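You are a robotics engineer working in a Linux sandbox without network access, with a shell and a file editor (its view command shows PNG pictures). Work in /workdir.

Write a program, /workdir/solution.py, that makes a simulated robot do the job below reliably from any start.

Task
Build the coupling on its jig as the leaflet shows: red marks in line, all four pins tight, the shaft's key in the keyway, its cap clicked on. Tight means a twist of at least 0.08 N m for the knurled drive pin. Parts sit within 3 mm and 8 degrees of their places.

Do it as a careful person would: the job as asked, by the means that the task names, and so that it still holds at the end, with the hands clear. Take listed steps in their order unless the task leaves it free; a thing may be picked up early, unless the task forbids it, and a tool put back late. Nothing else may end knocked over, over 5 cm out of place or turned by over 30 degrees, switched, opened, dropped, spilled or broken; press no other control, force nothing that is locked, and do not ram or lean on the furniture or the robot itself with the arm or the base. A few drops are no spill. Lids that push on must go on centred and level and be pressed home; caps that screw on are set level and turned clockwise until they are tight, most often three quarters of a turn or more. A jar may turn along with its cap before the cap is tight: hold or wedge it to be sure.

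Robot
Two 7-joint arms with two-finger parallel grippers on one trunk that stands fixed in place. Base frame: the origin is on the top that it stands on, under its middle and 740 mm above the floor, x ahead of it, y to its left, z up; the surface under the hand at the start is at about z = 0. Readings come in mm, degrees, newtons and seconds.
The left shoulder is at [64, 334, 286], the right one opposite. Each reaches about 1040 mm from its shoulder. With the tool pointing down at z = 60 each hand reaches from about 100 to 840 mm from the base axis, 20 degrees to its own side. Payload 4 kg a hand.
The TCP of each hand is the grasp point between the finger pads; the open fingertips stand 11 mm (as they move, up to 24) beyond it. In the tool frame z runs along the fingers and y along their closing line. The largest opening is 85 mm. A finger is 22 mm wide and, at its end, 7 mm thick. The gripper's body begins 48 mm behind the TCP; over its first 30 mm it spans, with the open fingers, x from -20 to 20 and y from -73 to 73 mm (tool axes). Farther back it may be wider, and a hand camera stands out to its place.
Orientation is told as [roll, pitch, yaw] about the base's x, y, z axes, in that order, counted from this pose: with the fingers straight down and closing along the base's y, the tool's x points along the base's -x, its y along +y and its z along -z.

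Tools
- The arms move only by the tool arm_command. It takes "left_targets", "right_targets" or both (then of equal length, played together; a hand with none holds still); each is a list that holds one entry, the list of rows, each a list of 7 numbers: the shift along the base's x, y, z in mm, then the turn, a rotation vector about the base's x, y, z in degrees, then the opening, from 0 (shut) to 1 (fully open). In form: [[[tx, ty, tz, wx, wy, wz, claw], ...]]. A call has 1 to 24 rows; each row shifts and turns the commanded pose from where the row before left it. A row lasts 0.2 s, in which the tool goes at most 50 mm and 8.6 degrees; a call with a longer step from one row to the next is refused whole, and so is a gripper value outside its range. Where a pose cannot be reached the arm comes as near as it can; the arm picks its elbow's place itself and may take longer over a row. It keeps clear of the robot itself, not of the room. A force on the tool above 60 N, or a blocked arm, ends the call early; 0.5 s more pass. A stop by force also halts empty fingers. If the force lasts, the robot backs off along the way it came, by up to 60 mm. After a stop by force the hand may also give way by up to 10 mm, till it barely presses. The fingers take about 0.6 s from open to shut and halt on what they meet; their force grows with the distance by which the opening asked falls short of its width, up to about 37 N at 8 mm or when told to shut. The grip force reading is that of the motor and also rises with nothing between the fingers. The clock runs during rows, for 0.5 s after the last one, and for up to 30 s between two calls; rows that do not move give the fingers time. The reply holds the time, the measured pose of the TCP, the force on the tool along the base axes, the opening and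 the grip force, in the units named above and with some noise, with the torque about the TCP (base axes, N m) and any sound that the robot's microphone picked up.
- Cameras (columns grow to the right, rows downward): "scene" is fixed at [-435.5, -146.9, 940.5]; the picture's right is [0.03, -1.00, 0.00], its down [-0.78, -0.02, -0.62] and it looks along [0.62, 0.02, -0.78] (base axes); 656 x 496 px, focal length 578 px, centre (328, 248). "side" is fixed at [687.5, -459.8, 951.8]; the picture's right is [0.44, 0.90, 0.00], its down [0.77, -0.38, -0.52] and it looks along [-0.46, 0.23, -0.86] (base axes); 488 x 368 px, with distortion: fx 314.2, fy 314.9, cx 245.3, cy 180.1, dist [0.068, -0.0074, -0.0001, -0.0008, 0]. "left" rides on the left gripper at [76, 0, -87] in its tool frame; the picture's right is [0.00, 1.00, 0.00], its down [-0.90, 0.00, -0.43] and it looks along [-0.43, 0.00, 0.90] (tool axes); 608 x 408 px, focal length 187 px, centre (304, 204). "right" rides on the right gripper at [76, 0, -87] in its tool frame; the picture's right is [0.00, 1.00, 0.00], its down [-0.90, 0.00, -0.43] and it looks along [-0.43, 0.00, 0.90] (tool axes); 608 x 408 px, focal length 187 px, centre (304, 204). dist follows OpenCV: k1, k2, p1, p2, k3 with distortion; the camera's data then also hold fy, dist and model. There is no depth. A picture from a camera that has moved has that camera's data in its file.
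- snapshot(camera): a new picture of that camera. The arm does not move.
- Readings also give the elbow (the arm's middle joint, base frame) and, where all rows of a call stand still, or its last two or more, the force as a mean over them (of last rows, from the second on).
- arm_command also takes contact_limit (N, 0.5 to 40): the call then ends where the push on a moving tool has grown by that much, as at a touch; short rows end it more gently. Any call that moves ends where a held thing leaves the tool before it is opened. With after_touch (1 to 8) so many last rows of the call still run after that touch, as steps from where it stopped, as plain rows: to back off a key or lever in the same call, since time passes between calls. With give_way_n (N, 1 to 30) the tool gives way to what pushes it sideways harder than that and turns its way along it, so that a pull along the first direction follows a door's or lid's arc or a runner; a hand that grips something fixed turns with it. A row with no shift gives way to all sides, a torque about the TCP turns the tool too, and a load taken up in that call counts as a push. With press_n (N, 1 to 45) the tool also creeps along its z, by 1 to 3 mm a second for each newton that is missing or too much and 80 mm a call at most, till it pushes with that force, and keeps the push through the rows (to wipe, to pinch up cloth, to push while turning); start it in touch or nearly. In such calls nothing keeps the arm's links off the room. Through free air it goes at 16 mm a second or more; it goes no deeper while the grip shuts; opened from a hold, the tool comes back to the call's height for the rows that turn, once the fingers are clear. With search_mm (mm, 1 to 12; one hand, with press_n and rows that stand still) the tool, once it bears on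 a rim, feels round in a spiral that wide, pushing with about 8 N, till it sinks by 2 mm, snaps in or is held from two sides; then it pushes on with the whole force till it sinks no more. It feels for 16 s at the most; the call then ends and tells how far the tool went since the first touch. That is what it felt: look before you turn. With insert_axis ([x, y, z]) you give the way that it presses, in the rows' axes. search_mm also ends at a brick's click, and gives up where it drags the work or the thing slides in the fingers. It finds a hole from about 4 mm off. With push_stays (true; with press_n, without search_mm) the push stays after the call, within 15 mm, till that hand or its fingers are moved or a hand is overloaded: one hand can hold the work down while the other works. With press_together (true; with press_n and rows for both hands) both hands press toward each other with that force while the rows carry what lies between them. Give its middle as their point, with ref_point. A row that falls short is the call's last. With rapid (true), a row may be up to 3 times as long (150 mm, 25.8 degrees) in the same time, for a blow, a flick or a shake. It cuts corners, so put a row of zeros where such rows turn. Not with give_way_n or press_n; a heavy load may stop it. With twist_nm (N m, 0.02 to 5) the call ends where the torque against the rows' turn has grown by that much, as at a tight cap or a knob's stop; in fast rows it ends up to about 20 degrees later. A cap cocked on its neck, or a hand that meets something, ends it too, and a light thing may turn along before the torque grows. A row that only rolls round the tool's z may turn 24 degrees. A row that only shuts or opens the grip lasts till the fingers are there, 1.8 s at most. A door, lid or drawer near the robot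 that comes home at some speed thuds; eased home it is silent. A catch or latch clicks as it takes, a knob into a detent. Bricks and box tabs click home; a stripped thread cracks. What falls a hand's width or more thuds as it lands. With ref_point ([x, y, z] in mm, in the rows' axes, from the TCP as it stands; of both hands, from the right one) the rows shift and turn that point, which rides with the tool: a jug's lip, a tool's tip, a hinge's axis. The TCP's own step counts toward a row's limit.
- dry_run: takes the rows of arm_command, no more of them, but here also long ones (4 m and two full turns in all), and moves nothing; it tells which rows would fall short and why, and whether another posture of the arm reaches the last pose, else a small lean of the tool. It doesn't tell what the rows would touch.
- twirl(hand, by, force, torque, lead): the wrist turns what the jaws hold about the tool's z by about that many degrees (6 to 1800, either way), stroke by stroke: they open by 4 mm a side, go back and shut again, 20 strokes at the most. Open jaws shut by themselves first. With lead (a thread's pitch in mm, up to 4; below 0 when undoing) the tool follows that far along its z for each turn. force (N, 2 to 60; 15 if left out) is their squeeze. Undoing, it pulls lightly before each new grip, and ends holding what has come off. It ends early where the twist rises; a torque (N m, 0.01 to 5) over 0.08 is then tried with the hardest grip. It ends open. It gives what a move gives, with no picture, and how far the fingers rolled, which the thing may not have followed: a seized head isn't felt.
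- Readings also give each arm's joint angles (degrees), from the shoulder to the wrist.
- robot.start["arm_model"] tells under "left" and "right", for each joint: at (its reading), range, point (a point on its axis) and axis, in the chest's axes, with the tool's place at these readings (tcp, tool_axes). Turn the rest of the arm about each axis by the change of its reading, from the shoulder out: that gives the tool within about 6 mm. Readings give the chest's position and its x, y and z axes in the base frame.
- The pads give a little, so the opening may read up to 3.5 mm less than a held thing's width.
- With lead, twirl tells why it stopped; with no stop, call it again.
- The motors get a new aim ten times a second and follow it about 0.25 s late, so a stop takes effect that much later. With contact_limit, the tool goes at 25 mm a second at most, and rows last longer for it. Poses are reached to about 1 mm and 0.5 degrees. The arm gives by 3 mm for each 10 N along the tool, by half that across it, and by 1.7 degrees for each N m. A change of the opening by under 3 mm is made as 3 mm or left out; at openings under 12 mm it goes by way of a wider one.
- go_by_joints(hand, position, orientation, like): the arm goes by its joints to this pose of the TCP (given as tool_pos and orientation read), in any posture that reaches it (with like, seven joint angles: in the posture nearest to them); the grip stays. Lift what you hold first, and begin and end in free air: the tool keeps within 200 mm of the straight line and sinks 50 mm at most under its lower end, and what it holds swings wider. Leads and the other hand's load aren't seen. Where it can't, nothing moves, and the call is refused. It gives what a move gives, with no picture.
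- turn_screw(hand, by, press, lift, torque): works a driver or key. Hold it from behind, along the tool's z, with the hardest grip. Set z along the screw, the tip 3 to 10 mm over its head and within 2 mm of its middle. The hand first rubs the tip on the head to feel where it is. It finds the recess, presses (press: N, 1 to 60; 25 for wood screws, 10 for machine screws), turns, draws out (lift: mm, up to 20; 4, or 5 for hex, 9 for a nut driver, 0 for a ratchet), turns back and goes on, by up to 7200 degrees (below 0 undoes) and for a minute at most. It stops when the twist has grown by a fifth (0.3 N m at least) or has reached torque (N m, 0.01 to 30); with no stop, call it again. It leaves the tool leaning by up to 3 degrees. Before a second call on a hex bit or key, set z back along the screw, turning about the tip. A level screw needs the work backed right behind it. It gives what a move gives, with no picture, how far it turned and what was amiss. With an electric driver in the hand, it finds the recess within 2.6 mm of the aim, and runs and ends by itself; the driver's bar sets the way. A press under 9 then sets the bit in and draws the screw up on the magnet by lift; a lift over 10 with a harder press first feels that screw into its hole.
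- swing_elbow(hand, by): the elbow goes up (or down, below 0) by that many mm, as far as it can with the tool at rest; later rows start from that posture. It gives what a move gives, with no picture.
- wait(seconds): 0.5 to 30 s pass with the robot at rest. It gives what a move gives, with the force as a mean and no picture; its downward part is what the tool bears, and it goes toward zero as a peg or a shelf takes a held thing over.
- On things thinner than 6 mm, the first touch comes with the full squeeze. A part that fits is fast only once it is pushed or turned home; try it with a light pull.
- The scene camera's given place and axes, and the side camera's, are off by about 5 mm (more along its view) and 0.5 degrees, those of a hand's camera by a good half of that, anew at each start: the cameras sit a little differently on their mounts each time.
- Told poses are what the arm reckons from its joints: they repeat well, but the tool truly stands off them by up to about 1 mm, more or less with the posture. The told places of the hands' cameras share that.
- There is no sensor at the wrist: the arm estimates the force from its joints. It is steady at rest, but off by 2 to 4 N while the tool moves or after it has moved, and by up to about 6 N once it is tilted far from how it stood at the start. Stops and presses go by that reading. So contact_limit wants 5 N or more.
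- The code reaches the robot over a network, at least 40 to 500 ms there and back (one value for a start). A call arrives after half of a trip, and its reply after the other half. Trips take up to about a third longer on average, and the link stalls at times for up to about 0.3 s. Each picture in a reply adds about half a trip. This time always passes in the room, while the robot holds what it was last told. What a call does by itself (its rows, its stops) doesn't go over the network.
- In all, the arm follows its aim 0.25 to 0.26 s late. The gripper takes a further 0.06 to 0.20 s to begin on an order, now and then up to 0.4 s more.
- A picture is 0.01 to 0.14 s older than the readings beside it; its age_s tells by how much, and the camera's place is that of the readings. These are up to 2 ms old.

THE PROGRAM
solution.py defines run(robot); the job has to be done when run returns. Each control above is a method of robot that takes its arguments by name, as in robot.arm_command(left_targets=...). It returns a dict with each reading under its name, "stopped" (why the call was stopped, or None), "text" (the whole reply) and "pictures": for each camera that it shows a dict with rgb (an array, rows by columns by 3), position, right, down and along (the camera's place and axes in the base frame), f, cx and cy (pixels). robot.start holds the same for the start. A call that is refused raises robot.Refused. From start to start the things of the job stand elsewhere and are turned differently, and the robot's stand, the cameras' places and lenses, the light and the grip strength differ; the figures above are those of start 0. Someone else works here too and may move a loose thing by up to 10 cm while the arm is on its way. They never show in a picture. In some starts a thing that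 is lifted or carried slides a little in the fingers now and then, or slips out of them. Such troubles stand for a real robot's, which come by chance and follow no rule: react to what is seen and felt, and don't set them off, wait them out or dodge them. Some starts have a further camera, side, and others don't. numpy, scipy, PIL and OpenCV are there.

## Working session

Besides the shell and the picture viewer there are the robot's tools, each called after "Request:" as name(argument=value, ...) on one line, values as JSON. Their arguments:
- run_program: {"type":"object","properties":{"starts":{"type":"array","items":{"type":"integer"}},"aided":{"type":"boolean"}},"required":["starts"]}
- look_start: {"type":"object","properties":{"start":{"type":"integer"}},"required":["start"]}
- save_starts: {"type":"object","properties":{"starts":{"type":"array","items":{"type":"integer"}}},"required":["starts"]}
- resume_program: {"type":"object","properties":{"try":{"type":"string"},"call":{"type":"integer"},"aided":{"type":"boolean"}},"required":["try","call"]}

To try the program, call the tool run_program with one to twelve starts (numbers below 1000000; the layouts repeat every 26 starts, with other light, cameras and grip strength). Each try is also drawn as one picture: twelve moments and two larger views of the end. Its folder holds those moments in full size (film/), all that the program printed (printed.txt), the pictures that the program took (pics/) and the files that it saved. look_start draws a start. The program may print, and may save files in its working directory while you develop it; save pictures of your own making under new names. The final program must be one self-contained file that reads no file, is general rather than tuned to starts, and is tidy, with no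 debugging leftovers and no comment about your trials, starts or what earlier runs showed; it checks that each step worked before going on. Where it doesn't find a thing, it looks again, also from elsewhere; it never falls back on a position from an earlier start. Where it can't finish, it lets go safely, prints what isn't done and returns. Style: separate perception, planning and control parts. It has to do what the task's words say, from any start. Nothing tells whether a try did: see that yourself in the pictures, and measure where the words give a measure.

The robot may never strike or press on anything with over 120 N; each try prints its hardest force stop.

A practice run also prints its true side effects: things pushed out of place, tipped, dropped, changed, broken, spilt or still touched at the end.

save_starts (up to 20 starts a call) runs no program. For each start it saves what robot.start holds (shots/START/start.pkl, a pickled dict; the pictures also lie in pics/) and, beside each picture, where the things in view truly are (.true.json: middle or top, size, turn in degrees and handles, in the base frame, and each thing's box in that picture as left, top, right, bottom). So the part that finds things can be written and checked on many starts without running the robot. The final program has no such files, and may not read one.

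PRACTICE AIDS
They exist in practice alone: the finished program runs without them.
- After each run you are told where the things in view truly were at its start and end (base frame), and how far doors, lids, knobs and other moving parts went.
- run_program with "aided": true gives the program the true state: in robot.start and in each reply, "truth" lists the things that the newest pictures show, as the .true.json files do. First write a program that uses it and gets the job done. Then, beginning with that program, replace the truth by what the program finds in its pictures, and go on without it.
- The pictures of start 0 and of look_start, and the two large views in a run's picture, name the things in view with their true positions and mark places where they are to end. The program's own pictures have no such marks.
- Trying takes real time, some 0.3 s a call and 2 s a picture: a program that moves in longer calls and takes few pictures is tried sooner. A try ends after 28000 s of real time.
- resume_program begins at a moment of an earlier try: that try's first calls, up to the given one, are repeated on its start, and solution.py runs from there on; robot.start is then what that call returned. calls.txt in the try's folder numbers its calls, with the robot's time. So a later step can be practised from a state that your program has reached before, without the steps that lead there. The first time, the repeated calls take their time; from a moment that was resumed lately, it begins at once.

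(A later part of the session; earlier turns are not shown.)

```bash
cd /workdir && cat src/37_strays.py src/40_arm.py
```

```text
class ColourVolume:
    """For each point of a box, how well all the views that see it agree on a colour there."""

    STEP = 2.0

    def __init__(self, views, colours, solids, centre, half_size):
        self.half_counts = np.ceil(np.asarray(half_size) / (3 * self.STEP)).astype(int) * 3 + 1
        self.corner, shape = centre - self.STEP * self.half_counts, tuple(2 * self.half_counts + 1)
        first = self.corner + self.STEP * np.moveaxis(np.indices((3, *shape[1:])), 0, -1)
        slabs = [self._slab(views, colours, solids, first + (self.STEP * k, 0, 0)) for k in range(0, shape[0], 3)]
        self.values = dict(zip(colours, np.concatenate(slabs, 1)))

    @staticmethod
    def _slab(views, colours, solids, cells):
        points, coarse = cells.reshape(3, -1, 3), cells[1, 1::3, 1::3]
        doubt, seen = np.zeros((len(colours), *points.shape[:2])), 0.0
        for view in views:
            lines = sight_lines(coarse.reshape(-1, 3), view.pose[:3, 3])[:, 14::2]
            free = np.reshape(least_gap(solids, lines, np.zeros(lines.shape[1]), 1.0) > 0, coarse.shape[:2])
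            free = np.kron(free, np.ones((3, 3))).ravel() * view.shows(points)
            pixels, seen = view.project(points), seen + free
            doubt += [free * (1.0 - sample(view.colour(colour), pixels)) ** 2 for colour in colours]
        trust = (1.0 - 0.6 ** (seen + 1)) * np.all([solid.gap(points) > -2.0 for solid in solids], axis=0)
        return np.float32(trust * np.exp(-2.0 * doubt)).reshape(-1, *cells.shape[:3])

    def at(self, colour, points):
        return map_coordinates(self.values[colour], np.moveaxis(points - self.corner, -1, 0) / self.STEP, order=1)

    def best_shift(self, probes, reach):
        """Where, within reach of the box's middle, weighted points fit best: as (score, place)."""
        low = self.half_counts - np.int32(np.asarray(reach) / self.STEP)
        size = 2 * (self.half_counts - low) + 1
        total = np.zeros(size, np.float32)
        for colour, points, weight in probes:
            for i, j, k in low + np.round(points / self.STEP).astype(int):
                total += weight * self.values[colour][i:i + size[0], j:j + size[1], k:k + size[2]]
        return total.max(), self.corner + self.STEP * (low + np.unravel_index(total.argmax(), size))


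def colour_probes(kind):
    """Points about a part's middle as (colour, points, weight): those in it count for, those round it against."""
    probes = []
    for (radius, z0, z1), colour in zip(kind.looks or kind.profile, kind.colours):
        heights = np.linspace(z0 + 1.5, z1 - 1.5, int((z1 - z0) / 12) + 2)
        count = 8 if radius < 15.0 else 14
        inside = np.vstack([circle(max(radius - 2.0, 0.6 * radius), z, count) for z in heights])
        outside = np.vstack([circle(radius + 3.5, z, count) for z in heights]
                            + [circle(0.7 * radius, z, count) for z in (z0 - 3.5, z1 + 3.5) if not 0 < z < kind.length])
        share = (z1 - z0) / kind.length
        probes += [(colour, points - kind.length / 2 * UP, sign * share / len(points))
                   for points, sign in ((inside, 1), (outside, -1))]
    return probes


def fit_stray(views, kind, place, reach, solids):
    """A part that may lie any way within reach (x, y, z) of a place. Gives how sure that is, and the part."""
    probes, random = colour_probes(kind), np.random.default_rng(0)
    half_size = np.add(reach, np.hypot(kind.radius, kind.length / 2) + 6.0)
    volume = ColourVolume(views, set(kind.colours), solids, place, half_size)
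    guesses = []
    for rise in range(90, -1 if kind.reversible or kind is FLANGE else -91, -15):
        for heading in np.linspace(0, 360, max(1, round(24 * np.cos(np.radians(rise)))), endpoint=False):
            axes = lying_pose(kind, place, heading, rise)[:3, :3]
            score, middle = volume.best_shift([(c, points @ axes.T, w) for c, points, w in probes], reach)
            guesses.append((score, make_pose(middle, axes)))
    distinct = []
    for _, frame in sorted(guesses, key=lambda guess: -guess[0]):
        if all(frame[:3, 2] @ f[:3, 2] < 0.9 or np.linalg.norm(frame[:3, 3] - f[:3, 3]) > 10.0 for f in distinct):
            distinct.append(frame)

    def colour_score(frames):
        return sum(w * volume.at(c, apply(frames, points)).sum(-1) for c, points, w in probes)

    rated = []
    for frame in distinct[:8]:
        for size in (1.0, 0.6, 0.3):
            frames = frame @ offset_pose(size * random.normal(0, 1, (300, 6)) * [1.5, 1.5, 1.5, 5.0, 5.0, 0.0])
            frame = frames[np.argmax(colour_score(frames))]
        part = Part(kind, frame @ upright(-kind.length / 2 * UP))
        for guess in [part] if kind.reversible or len(kind.profile) > 1 else [part, part.reversed()]:
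            share = polish_stray(views, guess, solids)
            rated.append((share * np.sqrt(max(colour_score(guess.pose @ upright(kind.length / 2 * UP)), 0.01)), guess))
    return max(rated, key=lambda pair: pair[0])


def fit_on_metal(views, kind, place, solids):
    """A part that stands or lies about a place on a surface of its own colour, so that only its edges tell it."""
    poses = [upright(place + shift) for shift in grid([-28, 28], [-28, 28], [0])]
    poses += [lying_pose(kind, place + kind.radius * UP, heading) for heading in np.arange(0.0, 180.0, 12.0)]
    parts = [Part(kind, fit_edges(views, kind, pose, solids, 30.0)[1]) for pose in poses]
    return max(((0.45 * polish_stray(views, part, solids), part) for part in parts), key=lambda pair: pair[0])


def fit_standing(views, kind, place, solids):
    """A polished part that stands about a place; its sides mirror the bench, so only its top and its edges tell it."""
    top = TopView(views, place, 70.0, 1.5)
    score, middle, _ = top.peak(*top.match(part_pattern(kind)))
    part = Part(kind, resting_pose(kind, middle, 0.0))
    return score * refine_part(views, part, solids) * (not buried(part, solids)), part


def buried(part, solids):
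    """Whether a part would take up room that something else has."""
    return (least_gap(solids, part_spheres(part.kind, part.pose)[:, None, :3], np.zeros(1)) < 0.0).mean() >= 0.4


def polish_stray(views, part, solids):
    """Sets a part's whole pose by its edges; gives the share of them that the views bear out, or 0 if it cannot be there."""
    kind = part.kind
    if kind is FLANGE:
        turn_to_mark(views, part)
    frame, freedoms = part.pose @ upright(kind.length / 2 * UP), list(range(6 if kind is FLANGE else 5))
    share, part.pose = polish(views, kind, part.pose, solids, frame, freedoms, (2.5, 2.0, 1.25))
    if kind.reversible and part.tilt > 90.0:
        part.pose = part.reversed().pose
    return 0.0 if buried(part, solids) else share


def settle_stray(views, part, solids):
    """Sets a part that nearly stands or lies on the open bench exactly so."""
    kind, axis = part.kind, part.pose[:3, 2]
    if min(part.tilt, 180.0 - part.tilt) < 12.0 and abs(part.middle[2] - kind.length / 2) < 4.0:
        axis, height = np.sign(axis[2]) * UP, kind.length / 2
    elif abs(part.tilt - 90.0) < 12.0 and abs(part.middle[2] - kind.radius) < 4.0:
        axis, height = unit(axis * (1, 1, 0)), kind.radius
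    else:
        return
    across = unit(np.cross(axis, part.pose[:3, 0]))
    part.pose = make_pose(part.middle * (1, 1, 0) + height * UP - kind.length / 2 * axis,
                          np.column_stack([np.cross(across, axis), across, axis]))
    refine_part(views, part, solids)


def shows_colours(view, part):
    """Whether a view has the part's colours where it is taken to be."""
    shares = []
    for (radius, z0, z1), colour in zip(part.kind.profile, part.kind.colours):
        core = [circle(0.4 * radius, z, 6) for z in np.linspace(z0, z1, 7)[1:-1]]
        shares.append(sample(view.colour(colour), view.project(apply(part.pose, core))))
    return np.mean(shares) > 0.6


def shows_in_seat(views, part, solids):
    """Whether views from all sides show a part in that pose on the jig: its edges, and the colour of its top."""
    kind = part.kind
    top = apply(part.pose, circle(0.7 * kind.profile[-1][0], kind.length, 12))[None]
    colour = np.concatenate([sample(view.colour(kind.colours[-1]), view.project(top))[view.shows(top)] for view in views])
    return colour.sum() > 0.45 * len(colour) and fit_edges(views, kind, part.pose, solids, 1.0)[0] > 0.33


def hide_listed(view, station):
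    """Blanks the jig and the listed parts out of a view, and gives it."""
    walls = [(*direction(azimuth), FLANGE_RADIUS) for azimuth in np.arange(0.0, 360.0, 30.0)]
    view.hide_block(Block(station.jig, [*walls, (0, 0, 1, JIG_TOP), (0, 0, -1, -JIG_PLATE[4])], 1.0))
    for part in station.parts:
        view.hide_spheres(part_spheres(part.kind, part.pose))
    return view


def unexplained_spots(views, station, kind, near, half_size):
    """Places on the bench where the views show a patch of this kind's colours, the likeliest first."""
    top = TopView(views, near, half_size, 3.0)
    size = np.sqrt(kind.radius * max(kind.radius, kind.length / 2)) / 3.0
    score = np.zeros(top.cells.shape[:2], np.float32)
    for colour in set(kind.colours):
        free = open_bench(station, top.cells, (JIG_PLATE, *RACKS) if colour == "dark" else (), 4.0)
        for height in (12.0, max(30.0, kind.length * (kind is not PIN))):
            shown = top.layer(height, colour) * free
            patch = cv2.GaussianBlur(shown, (0, 0), 0.5 * size) - 2.0 * cv2.GaussianBlur(shown, (0, 0), 3.0 * size)
            score = np.maximum(score, patch)
    score *= 0.6 + 0.4 * np.exp(-np.linalg.norm((top.cells - near)[..., :2], axis=-1) / 150.0)
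    spots = []
    while score.max() > 0.1 and len(spots) < 3:
        spots.append(top.cells[np.unravel_index(score.argmax(), score.shape)])
        score[np.linalg.norm(top.cells - spots[-1], axis=-1) < kind.radius + kind.length / 2 + 10.0] = 0.0
    return spots

# ======================================================================================
# Planning: the robot's shape and kinematics, obstacles, paths and grasps
# ======================================================================================

FINGER_HALF_WIDTH = 11.0
FULL_OPENING = 85.0


def fingertip_reach(opening):
    """How far the fingertips stand beyond the TCP; the fingers ride on parallel links."""
    return np.sqrt(56.8 ** 2 - (opening / 2 - 5.5) ** 2) - 32.2


def hand_spheres(opening):
    """Spheres (x, y, z, radius) in the tool frame that cover the hand and the wrist."""
    tip, jaw = fingertip_reach(opening), opening / 2
    spheres = [(0, 0, -112, 40), (0, 0, -150, 41), (0, 0, -190, 39), (0, 0, -230, 39), (0, 0, -270, 44),
               (84, 0, -103, 24), (55, 0, -118, 12), (-45, 0, -92, 20), (-45, 0, -117, 20)]
    for s in (-1, 1):
        spheres += [(x, s * (jaw + y), tip - 1, 1) for x in (-10, -3.5, 3.5, 10) for y in (1, 6)]
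        spheres += [(x, s * (jaw + 3.5), tip - back, 3.8) for x in (-7.5, 0, 7.5) for back in (5, 12, 19)]
        spheres += [(x, s * (jaw + 5.5), tip - back, 5.5) for x in (-5.5, 5.5) for back in (27, 35)]
        spheres += [(0, s * (jaw + 16), tip - 52, 15), (0, s * (jaw / 2 + 36), tip / 2 - 62, 17),
                    (0, s * 55, -75, 19), (0, s * 18, -70, 22), (62, s * 24, -152, 26)]
    return np.array(spheres, float)


class Block:
    """A convex obstacle, given by its faces as (outward normal, offset) in the frame of a pose."""

    def __init__(self, pose, faces, margin):
        faces = np.array(faces, float)
        self.normals = faces[:, :3] @ pose[:3, :3].T
        self.offsets = faces[:, 3] + self.normals @ pose[:3, 3] + margin

    @classmethod
    def box(cls, pose, length, width, height, margin):
        return cls(pose, [(1, 0, 0, length / 2), (-1, 0, 0, length / 2), (0, 1, 0, width / 2),
                          (0, -1, 0, width / 2), (0, 0, 1, height)], margin)

    def gap(self, points):
        return (points @ self.normals.T - self.offsets).max(-1)


class Post:
    """An upright cylinder."""

    def __init__(self, centre, radius, top, margin):
        self.centre, self.radius, self.top = np.array(centre[:2], float), radius + margin, top + margin

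    def gap(self, points):
        side = np.hypot(points[..., 0] - self.centre[0], points[..., 1] - self.centre[1]) - self.radius
        above = points[..., 2] - self.top
        return np.where((side > 0) & (above > 0), np.hypot(side, above), np.maximum(side, above))


def segment_gap(points, a, b):
    along = b - a
    t = ((points - a) * along).sum(-1) / np.maximum((along * along).sum(-1), 1e-9)
    return np.linalg.norm(points - a - np.clip(t, 0, 1)[..., None] * along, axis=-1)


class Rod:
    """A cylinder with round ends."""

    def __init__(self, a, b, radius, margin):
        self.a, self.b, self.radius = np.array(a, float), np.array(b, float), radius + margin

    def gap(self, points):
        return segment_gap(points, self.a, self.b) - self.radius


def each_gap(solids, centres, radii, cap):
    """For each solid its smallest gap, up to the cap, to each set of spheres (... x n x 3)."""
    gaps = np.full((len(solids), *centres.shape[:-2]), float(cap))
    middle = centres.mean(-2)
    extent = (np.linalg.norm(centres - middle[..., None, :], axis=-1) + radii).max(-1)
    for gap, solid in zip(gaps, solids):
        near = solid.gap(middle) - extent < cap
        if near.any():
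            gap[near] = np.minimum(cap, (solid.gap(centres[near]) - radii).min(-1))
    return gaps


def least_gap(solids, centres, radii, cap=40.0):
    return each_gap(solids, centres, radii, cap).min(0, initial=cap)


FLOOR = Block(np.eye(4), [(0, 0, 1, 0)], 0.5)
HEADROOM = Block(np.eye(4), [(0, 0, 1, SHAFT.length)], 4.0)  # no loose part stands higher
SELF_MARGIN = 15.0
MAST = [Post((0, 0), 52, 50, 8.0),
        Block.box(upright((-12, 0, 0)), 190, 68, 114, SELF_MARGIN),
        Rod((0, 0, 110), (-150, 0, 680), 24, SELF_MARGIN),
        Rod((-150, 0, 700), (-150, 0, 900), 100, SELF_MARGIN)]


class ArmModel:
    """Kinematics and rough shape of one arm; all methods take many postures at once."""

    JOINT_AXES = (2, 1, 2, 1, 2, 1, 2)
    # Links as (joints before it, both ends as (sideways, up) in the stretched arm, radius).
    LINKS = ((0, (0, 0), (0, 200), 47), (1, (-22, 286), (32, 286), 50), (2, (32, 300), (12, 470), 46),
             (3, (12, 470), (32, 690), 46), (3, (-22, 706), (32, 706), 50), (4, (-20, 720), (0, 880), 42),
             (5, (0, 880), (-15, 1010), 37), (5, (-20, 1021), (20, 1021), 40))

    def __init__(self, start, side):
        model = start["arm_model"][side]
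        chest = make_pose(start["chest position"], np.array(start["chest axes"], float).T)
        carry, self.points, self.signs = chest, [], []
        for axis, point, at, index in zip(model["axis"], model["point"], model["at"], self.JOINT_AXES):
            self.points.append(apply(carry, [point])[0])
            self.signs.append(np.sign((carry[:3, :3] @ axis)[index]))
            back = Rotation.from_rotvec(-at * unit(axis), degrees=True).as_matrix()
            carry = carry @ make_pose(point - back @ point, back)
        self.points, self.signs = np.array(self.points), np.array(self.signs)
        self.tool = carry @ make_pose(model["tcp"], np.array(model["tool_axes"], float).T)
        self.tool[:3, :3] = np.round(self.tool[:3, :3])
        self.low, self.high = np.array(model["range"], float).T
        self.base = np.array([*self.points[0, :2], 0.0])
        self.shoulder = self.base + UP * self.points[1, 2]
        self.upper, self.fore, self.hand = np.diff([*self.points[[1, 3, 5], 2], self.tool[2, 3]])
        outward = np.sign(self.points[2, 1] - self.points[0, 1])
        self.link_ends = np.array([[self.base + (0, outward * y, z) for y, z in ends] for _, *ends, _ in self.LINKS])
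        self.link_radii = np.array([link[3] for link in self.LINKS], float)

    def frames(self, joints):
        """How each link, from the base out, is moved from its place in the stretched arm."""
        frames = [np.broadcast_to(np.eye(4), joints.shape[:-1] + (4, 4))]
        for k, index in enumerate(self.JOINT_AXES):
            turn = spin(index, self.signs[k] * joints[..., k])
            frames.append(frames[-1] @ make_pose(self.points[k] - turn @ self.points[k], turn))
        return frames

    def forward(self, joints):
        return self.frames(joints)[-1] @ self.tool

    def links(self, frames):
        return np.stack([apply(frames[link[0]], ends) for link, ends in zip(self.LINKS, self.link_ends)], -3)

    def joint_room(self, joints):
        return np.minimum(joints - self.low, self.high - joints).min(-1)

    def inverse(self, poses, swivel, shoulder_flip, wrist_flip):
        """Joint angles for tool poses with the elbow swung by swivel, and whether they reach them."""
        aim = poses[..., :3, 3] - self.hand * poses[..., :3, 2]
        for _ in range(4):
            joints = self._inverse_without_offsets(aim, poses[..., :3, :3], swivel, shoulder_flip, wrist_flip)
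            miss = poses[..., :3, 3] - self.forward(joints)[..., :3, 3]
            aim = aim + miss
        return joints, np.linalg.norm(miss, axis=-1) < 1.5

    def _inverse_without_offsets(self, wrist, axes, swivel, shoulder_flip, wrist_flip):
        span = np.linalg.norm(wrist - self.shoulder, axis=-1, keepdims=True)
        out = (wrist - self.shoulder) / span
        span = np.clip(span, self.upper - self.fore + 1, self.upper + self.fore - 1)
        along = (self.upper ** 2 - self.fore ** 2 + span ** 2) / (2 * span)
        high = unit(UP - out * out[..., 2:])
        swivel = np.radians(swivel)[..., None]
        upper = along * out + np.sqrt(self.upper ** 2 - along ** 2) * (
            np.cos(swivel) * high + np.sin(swivel) * np.cross(out, high))
        fore = unit(span * out - upper)
        a1 = azimuth_of(upper) + 180.0 * shoulder_flip
        a2 = np.degrees(np.arccos(np.clip(upper[..., 2] / self.upper, -1, 1))) * (1 - 2 * shoulder_flip)
        frame = spin(2, a1) @ spin(1, a2)
        local = np.einsum("...ji,...j->...i", frame, fore)
        a3, a4 = azimuth_of(local), np.degrees(np.arccos(np.clip(local[..., 2], -1, 1)))
        rest = np.swapaxes(frame @ spin(2, a3) @ spin(1, a4), -1, -2) @ axes @ self.tool[:3, :3].T
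        a5 = azimuth_of(rest[..., 2]) + 180.0 * wrist_flip
        a6 = np.degrees(np.arccos(np.clip(rest[..., 2, 2], -1, 1))) * (1 - 2 * wrist_flip)
        a7 = np.degrees(np.arctan2(rest[..., 2, 1], -rest[..., 2, 0])) + 180.0 * wrist_flip
        return wrap(np.stack([a1, a2, a3, a4, a5, a6, a7], -1) * self.signs)

    def follow(self, joints, poses):
        """The postures that the arm passes as its tool goes to the poses with least joint motion."""
        for _ in range(5):
            frames = self.frames(joints)
            tool = frames[-1] @ self.tool
            axes = np.stack([s * f[..., :3, i] for f, i, s in zip(frames, self.JOINT_AXES, self.signs)], -2)
            pivots = np.stack([apply(f, [p])[..., 0, :] for f, p in zip(frames, self.points)], -2)
            jacobian = np.concatenate([np.cross(axes, tool[..., None, :3, 3] - pivots) / 300.0, axes], -1)
            turn = 0.5 * np.cross(tool[..., :3, :3], poses[..., :3, :3], axis=-2).sum(-1)
            miss = np.concatenate([(poses[..., :3, 3] - tool[..., :3, 3]) / 300.0, turn], -1)
            normal = np.swapaxes(jacobian, -1, -2) @ jacobian + 1e-4 * np.eye(6)
            joints = joints + np.degrees(jacobian @ np.linalg.solve(normal, miss[..., None]))[..., 0]
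        return joints, np.linalg.norm(miss, axis=-1) < 0.003
```

```bash
cd /workdir && cat src/50_plan.py src/52_path.py
```

```text
def part_solids(part, margin=2.0):
    if 6.0 < part.tilt < 174.0 and part.kind.length > part.kind.radius:
        return [Rod(part.point(z0 + min(r, (z1 - z0) / 2) / 2), part.point(z1 - min(r, (z1 - z0) / 2) / 2), r, margin)
                for r, z0, z1 in part.kind.profile]
    rise = np.sin(np.radians(part.tilt))
    return [Post(part.middle, r, max(part.point(z0)[2], part.point(z1)[2]) + r * rise, margin)
            for r, z0, z1 in part.kind.profile]


def part_spheres(kind, in_hand):
    """Spheres in the tool frame that cover a held part."""
    spheres = []
    for radius, z0, z1 in kind.profile:
        if radius > z1 - z0:
            spheres += [(*p, 9.0) for r in (radius - 7, radius / 2) for p in circle(r, (z0 + z1) / 2, int(r / 2.5) + 3)]
        else:
            spheres += [(0, 0, z, radius + 1) for z in np.linspace(z0 + radius / 2, z1 - radius / 2, 4)]
    spheres = np.array(spheres, float)
    return np.column_stack([apply(in_hand, spheres[:, :3]), spheres[:, 3]])


@dataclass
class Reach:
    """One way for an arm to do something: the tool poses in turn, and the posture at the first."""
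    side: str
    poses: np.ndarray
    joints: np.ndarray
    cost: float
    index: int


class Planner:
    """Finds postures and paths that keep clear of the room, the parts and the robot itself."""

    POSTURES = grid([0, -20, 20, -42, 42, -65, 65], [0, 1], [0, 1])
    FOLDS = ((-28, 100), (-20, 90), (-10, 80), (8, 72))  # shoulder and elbow angles that keep the hand high and near
    ROOMY = 20.0  # a gap beyond this is as good as any

    def __init__(self, start, station):
        self.station = station
        self.models = {side: ArmModel(start, side) for side in SIDES}
        self.joints = {side: np.array(start[f"{side}_joint angles"], float) for side in SIDES}
        self.camera_place = {side: apply(np.linalg.inv(self.models[side].forward(self.joints[side])),
                                         [start["pictures"][side]["position"]])[0] for side in SIDES}
        self.rest = {}
        self.random = np.random.default_rng(0)

    # ---- obstacles

    def leaflet(self, margin):
        width, depth, height = LEAFLET
        slope = spin(1, -LEAFLET_LEAN)[:, 0]
        return Block(self.station.leaflet, [(*slope, slope[0] * depth / 2), (-1, 0, 0, depth / 2), (0, 0, 1, height),
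                                            (0, 0, -1, 0), (0, 1, 0, width / 2), (0, -1, 0, width / 2)], margin)

    def furniture(self):
        station = self.station
        stock = [(1, 0, 0, STOCK_DEPTH - station.wall), (0, 0, 1, STOCK_HEIGHT)]
        return [self.leaflet(12.0), Block(station.jig, [(1, 0, 0, -station.wall)], 40.0),
                *(Block(station.jig, [*stock, (0, sign, 0, -STOCK_ASIDE)], 10.0) for sign in (-1, 1))]

    def known_solids(self, without=()):
        jig = self.station.jig
        solids = [Post(jig[:3, 3], FLANGE_RADIUS, JIG_TOP, 1.0)]
        solids += [Block.box(jig @ upright((x, y, 0)), *size, 1.5) for x, y, *size in (JIG_PLATE, *RACKS)]
        return solids + [s for part in self.station.parts if part not in without for s in part_solids(part)]

    def bench_solids(self, without=()):
        """What is known to stand on the bench, and the room that parts still to be found may take up."""
        unknown = [HEADROOM, Post(self.station.jig[:3, 3], FLANGE_RADIUS, self.station.coupling_top()[2] + 25.0, 4.0)]
        return self.known_solids(without) + ([] if self.station.surveyed else unknown)

    def arm_solids(self, side, joints):
        model = self.models[side]
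        frames = model.frames(joints)
        rods = [Rod(a, b, r, SELF_MARGIN) for (a, b), r in zip(model.links(frames), model.link_radii)]
        wrist, palm, left, right = apply(frames[-1] @ model.tool, [(0, 0, -300), (25, 0, -130), (0, 45, -20), (0, -45, -20)])
        return rods + [Rod(palm, end, r, SELF_MARGIN) for end, r in ((wrist, 55), (left, 60), (right, 60), (palm, 90))]

    def large_solids(self, side, other_at_rest=True):
        other = other_side(side)
        joints = self.rest[other] if other_at_rest and other in self.rest else self.joints[other]
        return self.furniture() + MAST + self.arm_solids(other, joints)

    def robot_spheres(self, hands):
        """Spheres that cover the whole robot as it stands, to tell what it hides in a picture."""
        pole = MAST[2]
        spheres = [(*p, 24) for p in np.linspace(pole.a, pole.b, 30)] + [(0, 0, 12, 52), (0, 0, 60, 45)]
        spheres += [(*p, 16) for p in grid(np.linspace(-92, 68, 9), [-19, 0, 19], [103])]
        for side, model in self.models.items():
            frames, hand = model.frames(self.joints[side]), hands[side]
            spheres += [(*p, r) for ends, r in zip(model.links(frames), model.link_radii) for p in np.linspace(*ends, 8)]
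            spheres += list(np.column_stack([apply(frames[-1] @ model.tool, hand[:, :3]), hand[:, 3]]))
        return np.array(spheres)

    # ---- gaps

    def hand_gap(self, poses, spheres, solids):
        centres = apply(poses, spheres[:, :3])
        return least_gap(solids, centres, spheres[:, 3])

    def limb_gap(self, side, joints, spheres, large):
        """The gap of the arm's links to large things, and of its hand to its own links."""
        model = self.models[side]
        frames = model.frames(joints)
        ends = model.links(frames)
        shares = np.linspace(0, 1, 4)[:, None]
        centres = ends[..., 2:, None, 0, :] * (1 - shares) + ends[..., 2:, None, 1, :] * shares
        radii = np.repeat(model.link_radii[2:], len(shares))
        centres = centres.reshape(joints.shape[:-1] + (len(radii), 3))
        gap = np.minimum(least_gap(large, centres, radii), (centres[..., 2] - radii).min(-1) - 80.0)
        hand = apply(frames[-1] @ model.tool, spheres[:, :3])
        for k in range(4):
            own = segment_gap(hand, ends[..., k, None, 0, :], ends[..., k, None, 1, :]) - spheres[:, 3]
            gap = np.minimum(gap, own.min(-1) - model.link_radii[k] - SELF_MARGIN)
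        return gap

    # ---- postures

    def reach(self, side, poses, spheres, solids, costs=0.0, limit=40, carried_from=None):
        """Ways to pass the tool poses of each row (n x k x 4 x 4) in one posture, the best first.

        spheres holds the hand's spheres for each of the k poses; carried_from, the postures that a load comes from."""
        model, large = self.models[side], self.large_solids(side)
        wrists = poses[..., :3, 3] - model.hand * poses[..., :3, 2]
        span = np.linalg.norm(wrists - model.shoulder, axis=-1)
        rows = np.flatnonzero(((span > 245) & (span < model.upper + model.fore - 4)).all(-1))
        costs = np.broadcast_to(costs, len(poses))
        origins = np.broadcast_to(self.joints[side] if carried_from is None else carried_from, (len(poses), 7))
        toll = 1 / 250 if carried_from is None else 1 / 60
        gaps = np.full((len(solids + large) + 1, len(rows)), self.ROOMY)
        for k in reversed(range(poses.shape[1])):
            centres = apply(poses[rows, k], spheres[k][:, :3])
            gaps = np.minimum(gaps, each_gap([FLOOR, *solids, *large], centres, spheres[k][:, 3], self.ROOMY))
            rows, gaps = rows[gaps.min(0) >= 0], gaps[:, gaps.min(0) >= 0]
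        costs = costs[rows] + ((1 - gaps[1:] / self.ROOMY) ** 4 + ramp(gaps[1:], 3.0, 0.0)).sum(0)
        order = np.argsort(costs, kind="stable")
        found = []
        for first in range(0, len(order), 60):
            batch = order[first:first + 60]
            joints, cost = self._postures(side, poses[rows[batch]], spheres[-1], large, origins[rows[batch]], toll)
            found += [Reach(side, poses[rows[b]], q, c + costs[b], rows[b])
                      for b, q, c in zip(batch, joints, cost) if np.isfinite(c)]
            if len(found) >= limit:
                break
        return sorted(found, key=lambda way: way.cost)

    def _postures(self, side, poses, spheres, large, origins, toll):
        model, count = self.models[side], len(self.POSTURES)
        options = np.tile(self.POSTURES, (len(poses), 1))
        row = np.repeat(np.arange(len(poses)), count)
        first, ok = model.inverse(poses[row, 0], *options.T)
        cost = (options[:, 0] / 45) ** 2 + 0.5 * options[:, 1] + 0.3 * options[:, 2]
        cost += toll * np.abs((first - origins[row]) * [1, 1, 1, 1, 1, 1, 0.5]).max(-1)
        alive = np.flatnonzero(ok)
        joints = first[alive]
        for k in range(poses.shape[1]):
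            if k:
                joints, ok = model.follow(joints, poses[row[alive], k])
                alive, joints = alive[ok], joints[ok]
            room = np.minimum(model.joint_room(joints) + 4.0 * (joints[:, 3] > 130), np.abs(joints[:, 5]) - 6.0)
            room = np.minimum(room, np.minimum(joints[:, 3] - 6.0, model.joint_room(joints) * 3))
            alive, joints, room = alive[room > 6], joints[room > 6], room[room > 6]
            gap = self.limb_gap(side, joints, spheres, large)
            cost[alive] += (np.maximum(0, 1 - room / 25) ** 2 * 2 + np.maximum(0, 1 - gap / 40) ** 2 * 2) / poses.shape[1]
            alive, joints = alive[gap >= 0], joints[gap >= 0]
        total = np.full(len(row), np.inf)
        total[alive] = cost[alive]
        best = total.reshape(-1, count).argmin(-1) + count * np.arange(len(poses))
        return first[best], total[best]

    def viewpoint(self, side, target, aim, spheres, heading=None, lean=0.0):
        """The best pose from which the target lies at the aim, a point of the tool frame; or None."""
        options = grid(np.arange(0, 360, 15), np.arange(-45, 61, 15))
        poses = tool_pose((0, 0, 0), *options.T)
        poses[:, :3, 3] = target - apply(poses, [aim])[:, 0]
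        costs = ((options[:, 1] - lean) / 20) ** 2
        if heading is not None:
            costs += (wrap(options[:, 0] - heading) / 30) ** 2
        eyes = apply(poses, [self.camera_place[side]])
        lines = eyes + np.linspace(0, 0.95, 12)[:, None] * (target - eyes)
        blockers = [self.leaflet(12.0), *MAST, *(Post(m.base, 47, 330, 10.0) for m in self.models.values())]
        costs += 6.0 * (least_gap(blockers, lines, np.zeros(12)) < -5)
        ways = self.reach(side, poses[:, None], [spheres], self.bench_solids() + [HEADROOM], costs, limit=12)
        return ways[0] if ways else None

    def choose_rest(self):
        """For each arm a high, folded posture that it can swing to and that points away from the work."""
        spheres, large = hand_spheres(FULL_OPENING), self.furniture() + MAST
        for side, model in self.models.items():
            swings = np.arange(-160, 161, 5.0)
            joints = np.array([[[swing, lean, 0, bend, 0, 100, 0] for swing in swings]
                               for lean, bend in self.FOLDS]) * model.signs
            tool = model.forward(joints)
            gap = np.minimum(self.limb_gap(side, joints, spheres, large), self.hand_gap(tool, spheres, large))
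            blocked = np.cumsum(gap < self.ROOMY, axis=1)
            now = np.argmin(np.abs(joints[0, :, 0] - self.joints[side][0]))
            free = (blocked == blocked[:, now, None]) & (gap >= self.ROOMY)
            elbow = model.links(model.frames(joints))[..., 4, 0, :]
            intrusion = sum(np.exp(-np.linalg.norm((point - busy)[..., :2], axis=-1) / 200)
                            for point in (tool[..., :3, 3], elbow)
                            for busy in (self.station.jig[:3, 3], self.models[other_side(side)].base))
            score = 10 * free + gap / 400 - intrusion - np.abs(swings - swings[now]) / 1500
            self.rest[side] = joints[np.unravel_index(np.argmax(score), score.shape)]


class PathSearch:
    """Finds straight joint moves that lead an arm to a posture, with a load kept low and clear of the jig."""

    STOP_COST = 20.0  # a stop on the way counts as so many degrees of joint motion
    LEG_HEIGHTS = (14.0, 14.0, 14.0, 25.0, 42.0, 60.0, 80.0, 105.0)

    def __init__(self, planner, side, start, goal, hand, load, clearance):
        self.planner, self.side, self.model = planner, side, planner.models[side]
        self.ends = np.array([start, goal])
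        self.load, self.spheres, self.clearance = load, np.vstack([hand, load]), clearance
        self.large = planner.large_solids(side, other_at_rest=False)
        self.solids = planner.bench_solids() + self.large + [FLOOR]
        self.end_tools = self.model.forward(self.ends)
        self.end_gaps = np.minimum(self._gaps(self.ends, self.end_tools), 10.0)

    def find(self):
        """The postures to go to in turn, or None."""
        if not len(self.load) and np.isfinite(self._leg_costs(self.ends[:1], self.ends[1:])[0]):
            return self._in_short_legs(self.ends)
        for spread, count, lowered in ((12.0, 80, 600), (25.0, 200, 150), (45.0, 400, 0)):
            vias = [self._scattered(count, spread), *map(self._withdrawn, self.ends)]
            if len(self.load) and lowered:
                vias.append(self._lowered(lowered, 4.0 * spread))
            vias = np.vstack(vias)
            vias = vias[(self.model.joint_room(vias) > 6) & (np.abs(vias[:, 5]) > 12) & (vias[:, 3] > 15)]
            route = self._cheapest_route(np.vstack([self.ends, vias[self._clear(vias)]]))
            if route is not None:
                return self._in_short_legs(route)
        return None

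    def _gaps(self, joints, tools):
        """For each posture the hand's gap to each solid, and last the gap of the arm's links."""
        gaps = each_gap(self.solids, apply(tools, self.spheres[:, :3]), self.spheres[:, 3], self.clearance + 10.0)
        return np.stack([*gaps, self.planner.limb_gap(self.side, joints, self.spheres, self.large)], -1)

    def _clear(self, joints):
        """Whether postures keep the clearance; near its ends a path needs no more from a solid than these have."""
        tools = self.model.forward(joints)
        away = np.linalg.norm(tools[..., None, :3, 3] - self.end_tools[:, :3, 3], axis=-1)
        needed = np.minimum(self.clearance, (self.end_gaps - 3.0 + 0.12 * away[..., None]).min(-2))
        return (self._gaps(joints, tools) >= needed).all(-1) & (tools[..., 2, 2] < -0.05)

    def _load_place(self, tools):
        """Where the load's middle is over the bench, with the height of its lowest point."""
        centres = apply(tools, self.load[:, :3])
        return np.concatenate([centres[..., :2].mean(-2), (centres[..., 2:] - self.load[:, 3:]).min(-2)], -1)

    def _hazard(self, joints):
        """How bad it would be if the load fell from each posture; 1 for an empty hand."""
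        if not len(self.load):
            return np.ones(joints.shape[:-1])
        place = self._load_place(self.model.forward(joints))
        from_jig = np.linalg.norm(place[..., :2] - self.planner.station.jig[:2, 3], axis=-1)
        return np.maximum(place[..., 2] / 15.0, 1.0) + 5.0 * ramp(from_jig, 130.0, 60.0)

    def _lengths(self, a, b):
        shifts = self.model.forward(a)[..., :3, 3] - self.model.forward(b)[..., :3, 3]
        return self.STOP_COST + np.abs(a - b).max(-1) + 0.2 * np.linalg.norm(shifts, axis=-1)

    def _leg_costs(self, a, b):
        ok = np.ones(len(a), bool)
        steps = np.abs((b - a) * [1, 1, 1, 1, 0.6, 0.6, 0.3]).max(-1) / 1.0 + 2
        for most in (5, 15, 400):
            if ok.any():
                ok[ok] = self._clear(np.linspace(a[ok], b[ok], int(min(most, steps[ok].max())))).all(0)
        return np.where(ok, self._lengths(a, b) * self._hazard(np.linspace(a, b, 7)).mean(0), np.inf)

    def _cheapest_route(self, nodes):
        """Searches on guessed costs, and works out the true ones only for the legs that look best."""
        hazard = self._hazard(nodes)
        costs = self._lengths(nodes[:, None], nodes[None]) * (hazard[:, None] + hazard) / 2
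        known = np.eye(len(nodes), dtype=bool)
        for turn in range(40):
            if turn == 39:
                costs[~known] = np.inf
            (outward, inward), (_, onward) = dijkstra(costs, indices=[0, 1], return_predecessors=True)
            if not np.isfinite(inward[0]):
                return None
            route = [0]
            while route[-1] != 1:
                route.append(onward[route[-1]])
            if known[route[:-1], route[1:]].all():
                return nodes[route]
            through = np.where(known, np.inf, outward[:, None] + costs + inward)
            a, b = np.unravel_index(np.argsort(through, axis=None)[:60], through.shape)
            costs[a, b] = costs[b, a] = self._leg_costs(nodes[a], nodes[b])
            known[a, b] = known[b, a] = True

    def _between(self, count):
        shares = self.planner.random.choice([0.0, 0.25, 0.5, 0.75, 1.0, 1.0], (count, 1))
        return shares, self.ends[0] + shares * (self.ends[1] - self.ends[0])

    def _scattered(self, count, spread):
        _, joints = self._between(count)
        return joints + self.planner.random.normal(0, spread, joints.shape) * [1, 0.7, 0.7, 0.7, 0.5, 0.7, 0.5]

    def _lowered(self, count, spread):
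        """Postures about the direct way that hold the load a little over the bench or over what stands on it."""
        random, (first, last) = self.planner.random, self._load_place(self.end_tools)
        shares, joints = self._between(count)
        places = first + np.clip(shares + random.normal(0, 0.3, shares.shape), 0, 1) * (last - first)
        places += random.normal(0, 1, places.shape) * spread * random.choice([0.1, 1.0, 1.7], shares.shape)
        places[:, 2] = random.choice([*self.LEG_HEIGHTS, first[2], last[2], last[2]], len(places))
        tools = self.model.forward(joints)
        for share in (0.5, 1.0):
            joints, ok = self.model.follow(joints, shifted(tools, share * (places - self._load_place(tools))))
        return joints[ok]

    def _withdrawn(self, joints):
        """Postures near this one with the tool raised or the arm folded."""
        postures = [[joints[0], lean, 0, bend, 0, np.copysign(100, joints[5]), joints[6]] for lean, bend in Planner.FOLDS]
        pose = self.model.forward(joints)
        for height in (25, 50, 75, 100, 150, 200, 250, 300):
            joints, ok = self.model.follow(joints, shifted(pose, height * UP))
            postures += [joints] if ok else []
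        return np.array(postures)

    def _in_short_legs(self, postures):
        """Splits legs until each keeps near its chord, as go_by_joints demands."""
        legs = []
        for a, b in zip(postures, postures[1:]):
            places = self.model.forward(np.linspace(a, b, 13))[:, :3, 3]
            sink = places[[0, -1], 2].min() - places[:, 2].min()
            if sink > 25 or segment_gap(places, places[0], places[-1]).max() > 110:
                legs += self._in_short_legs([a, (a + b) / 2, b])
            elif np.abs(b - a).max() > 0.2:
                legs.append(b)
        return legs
```

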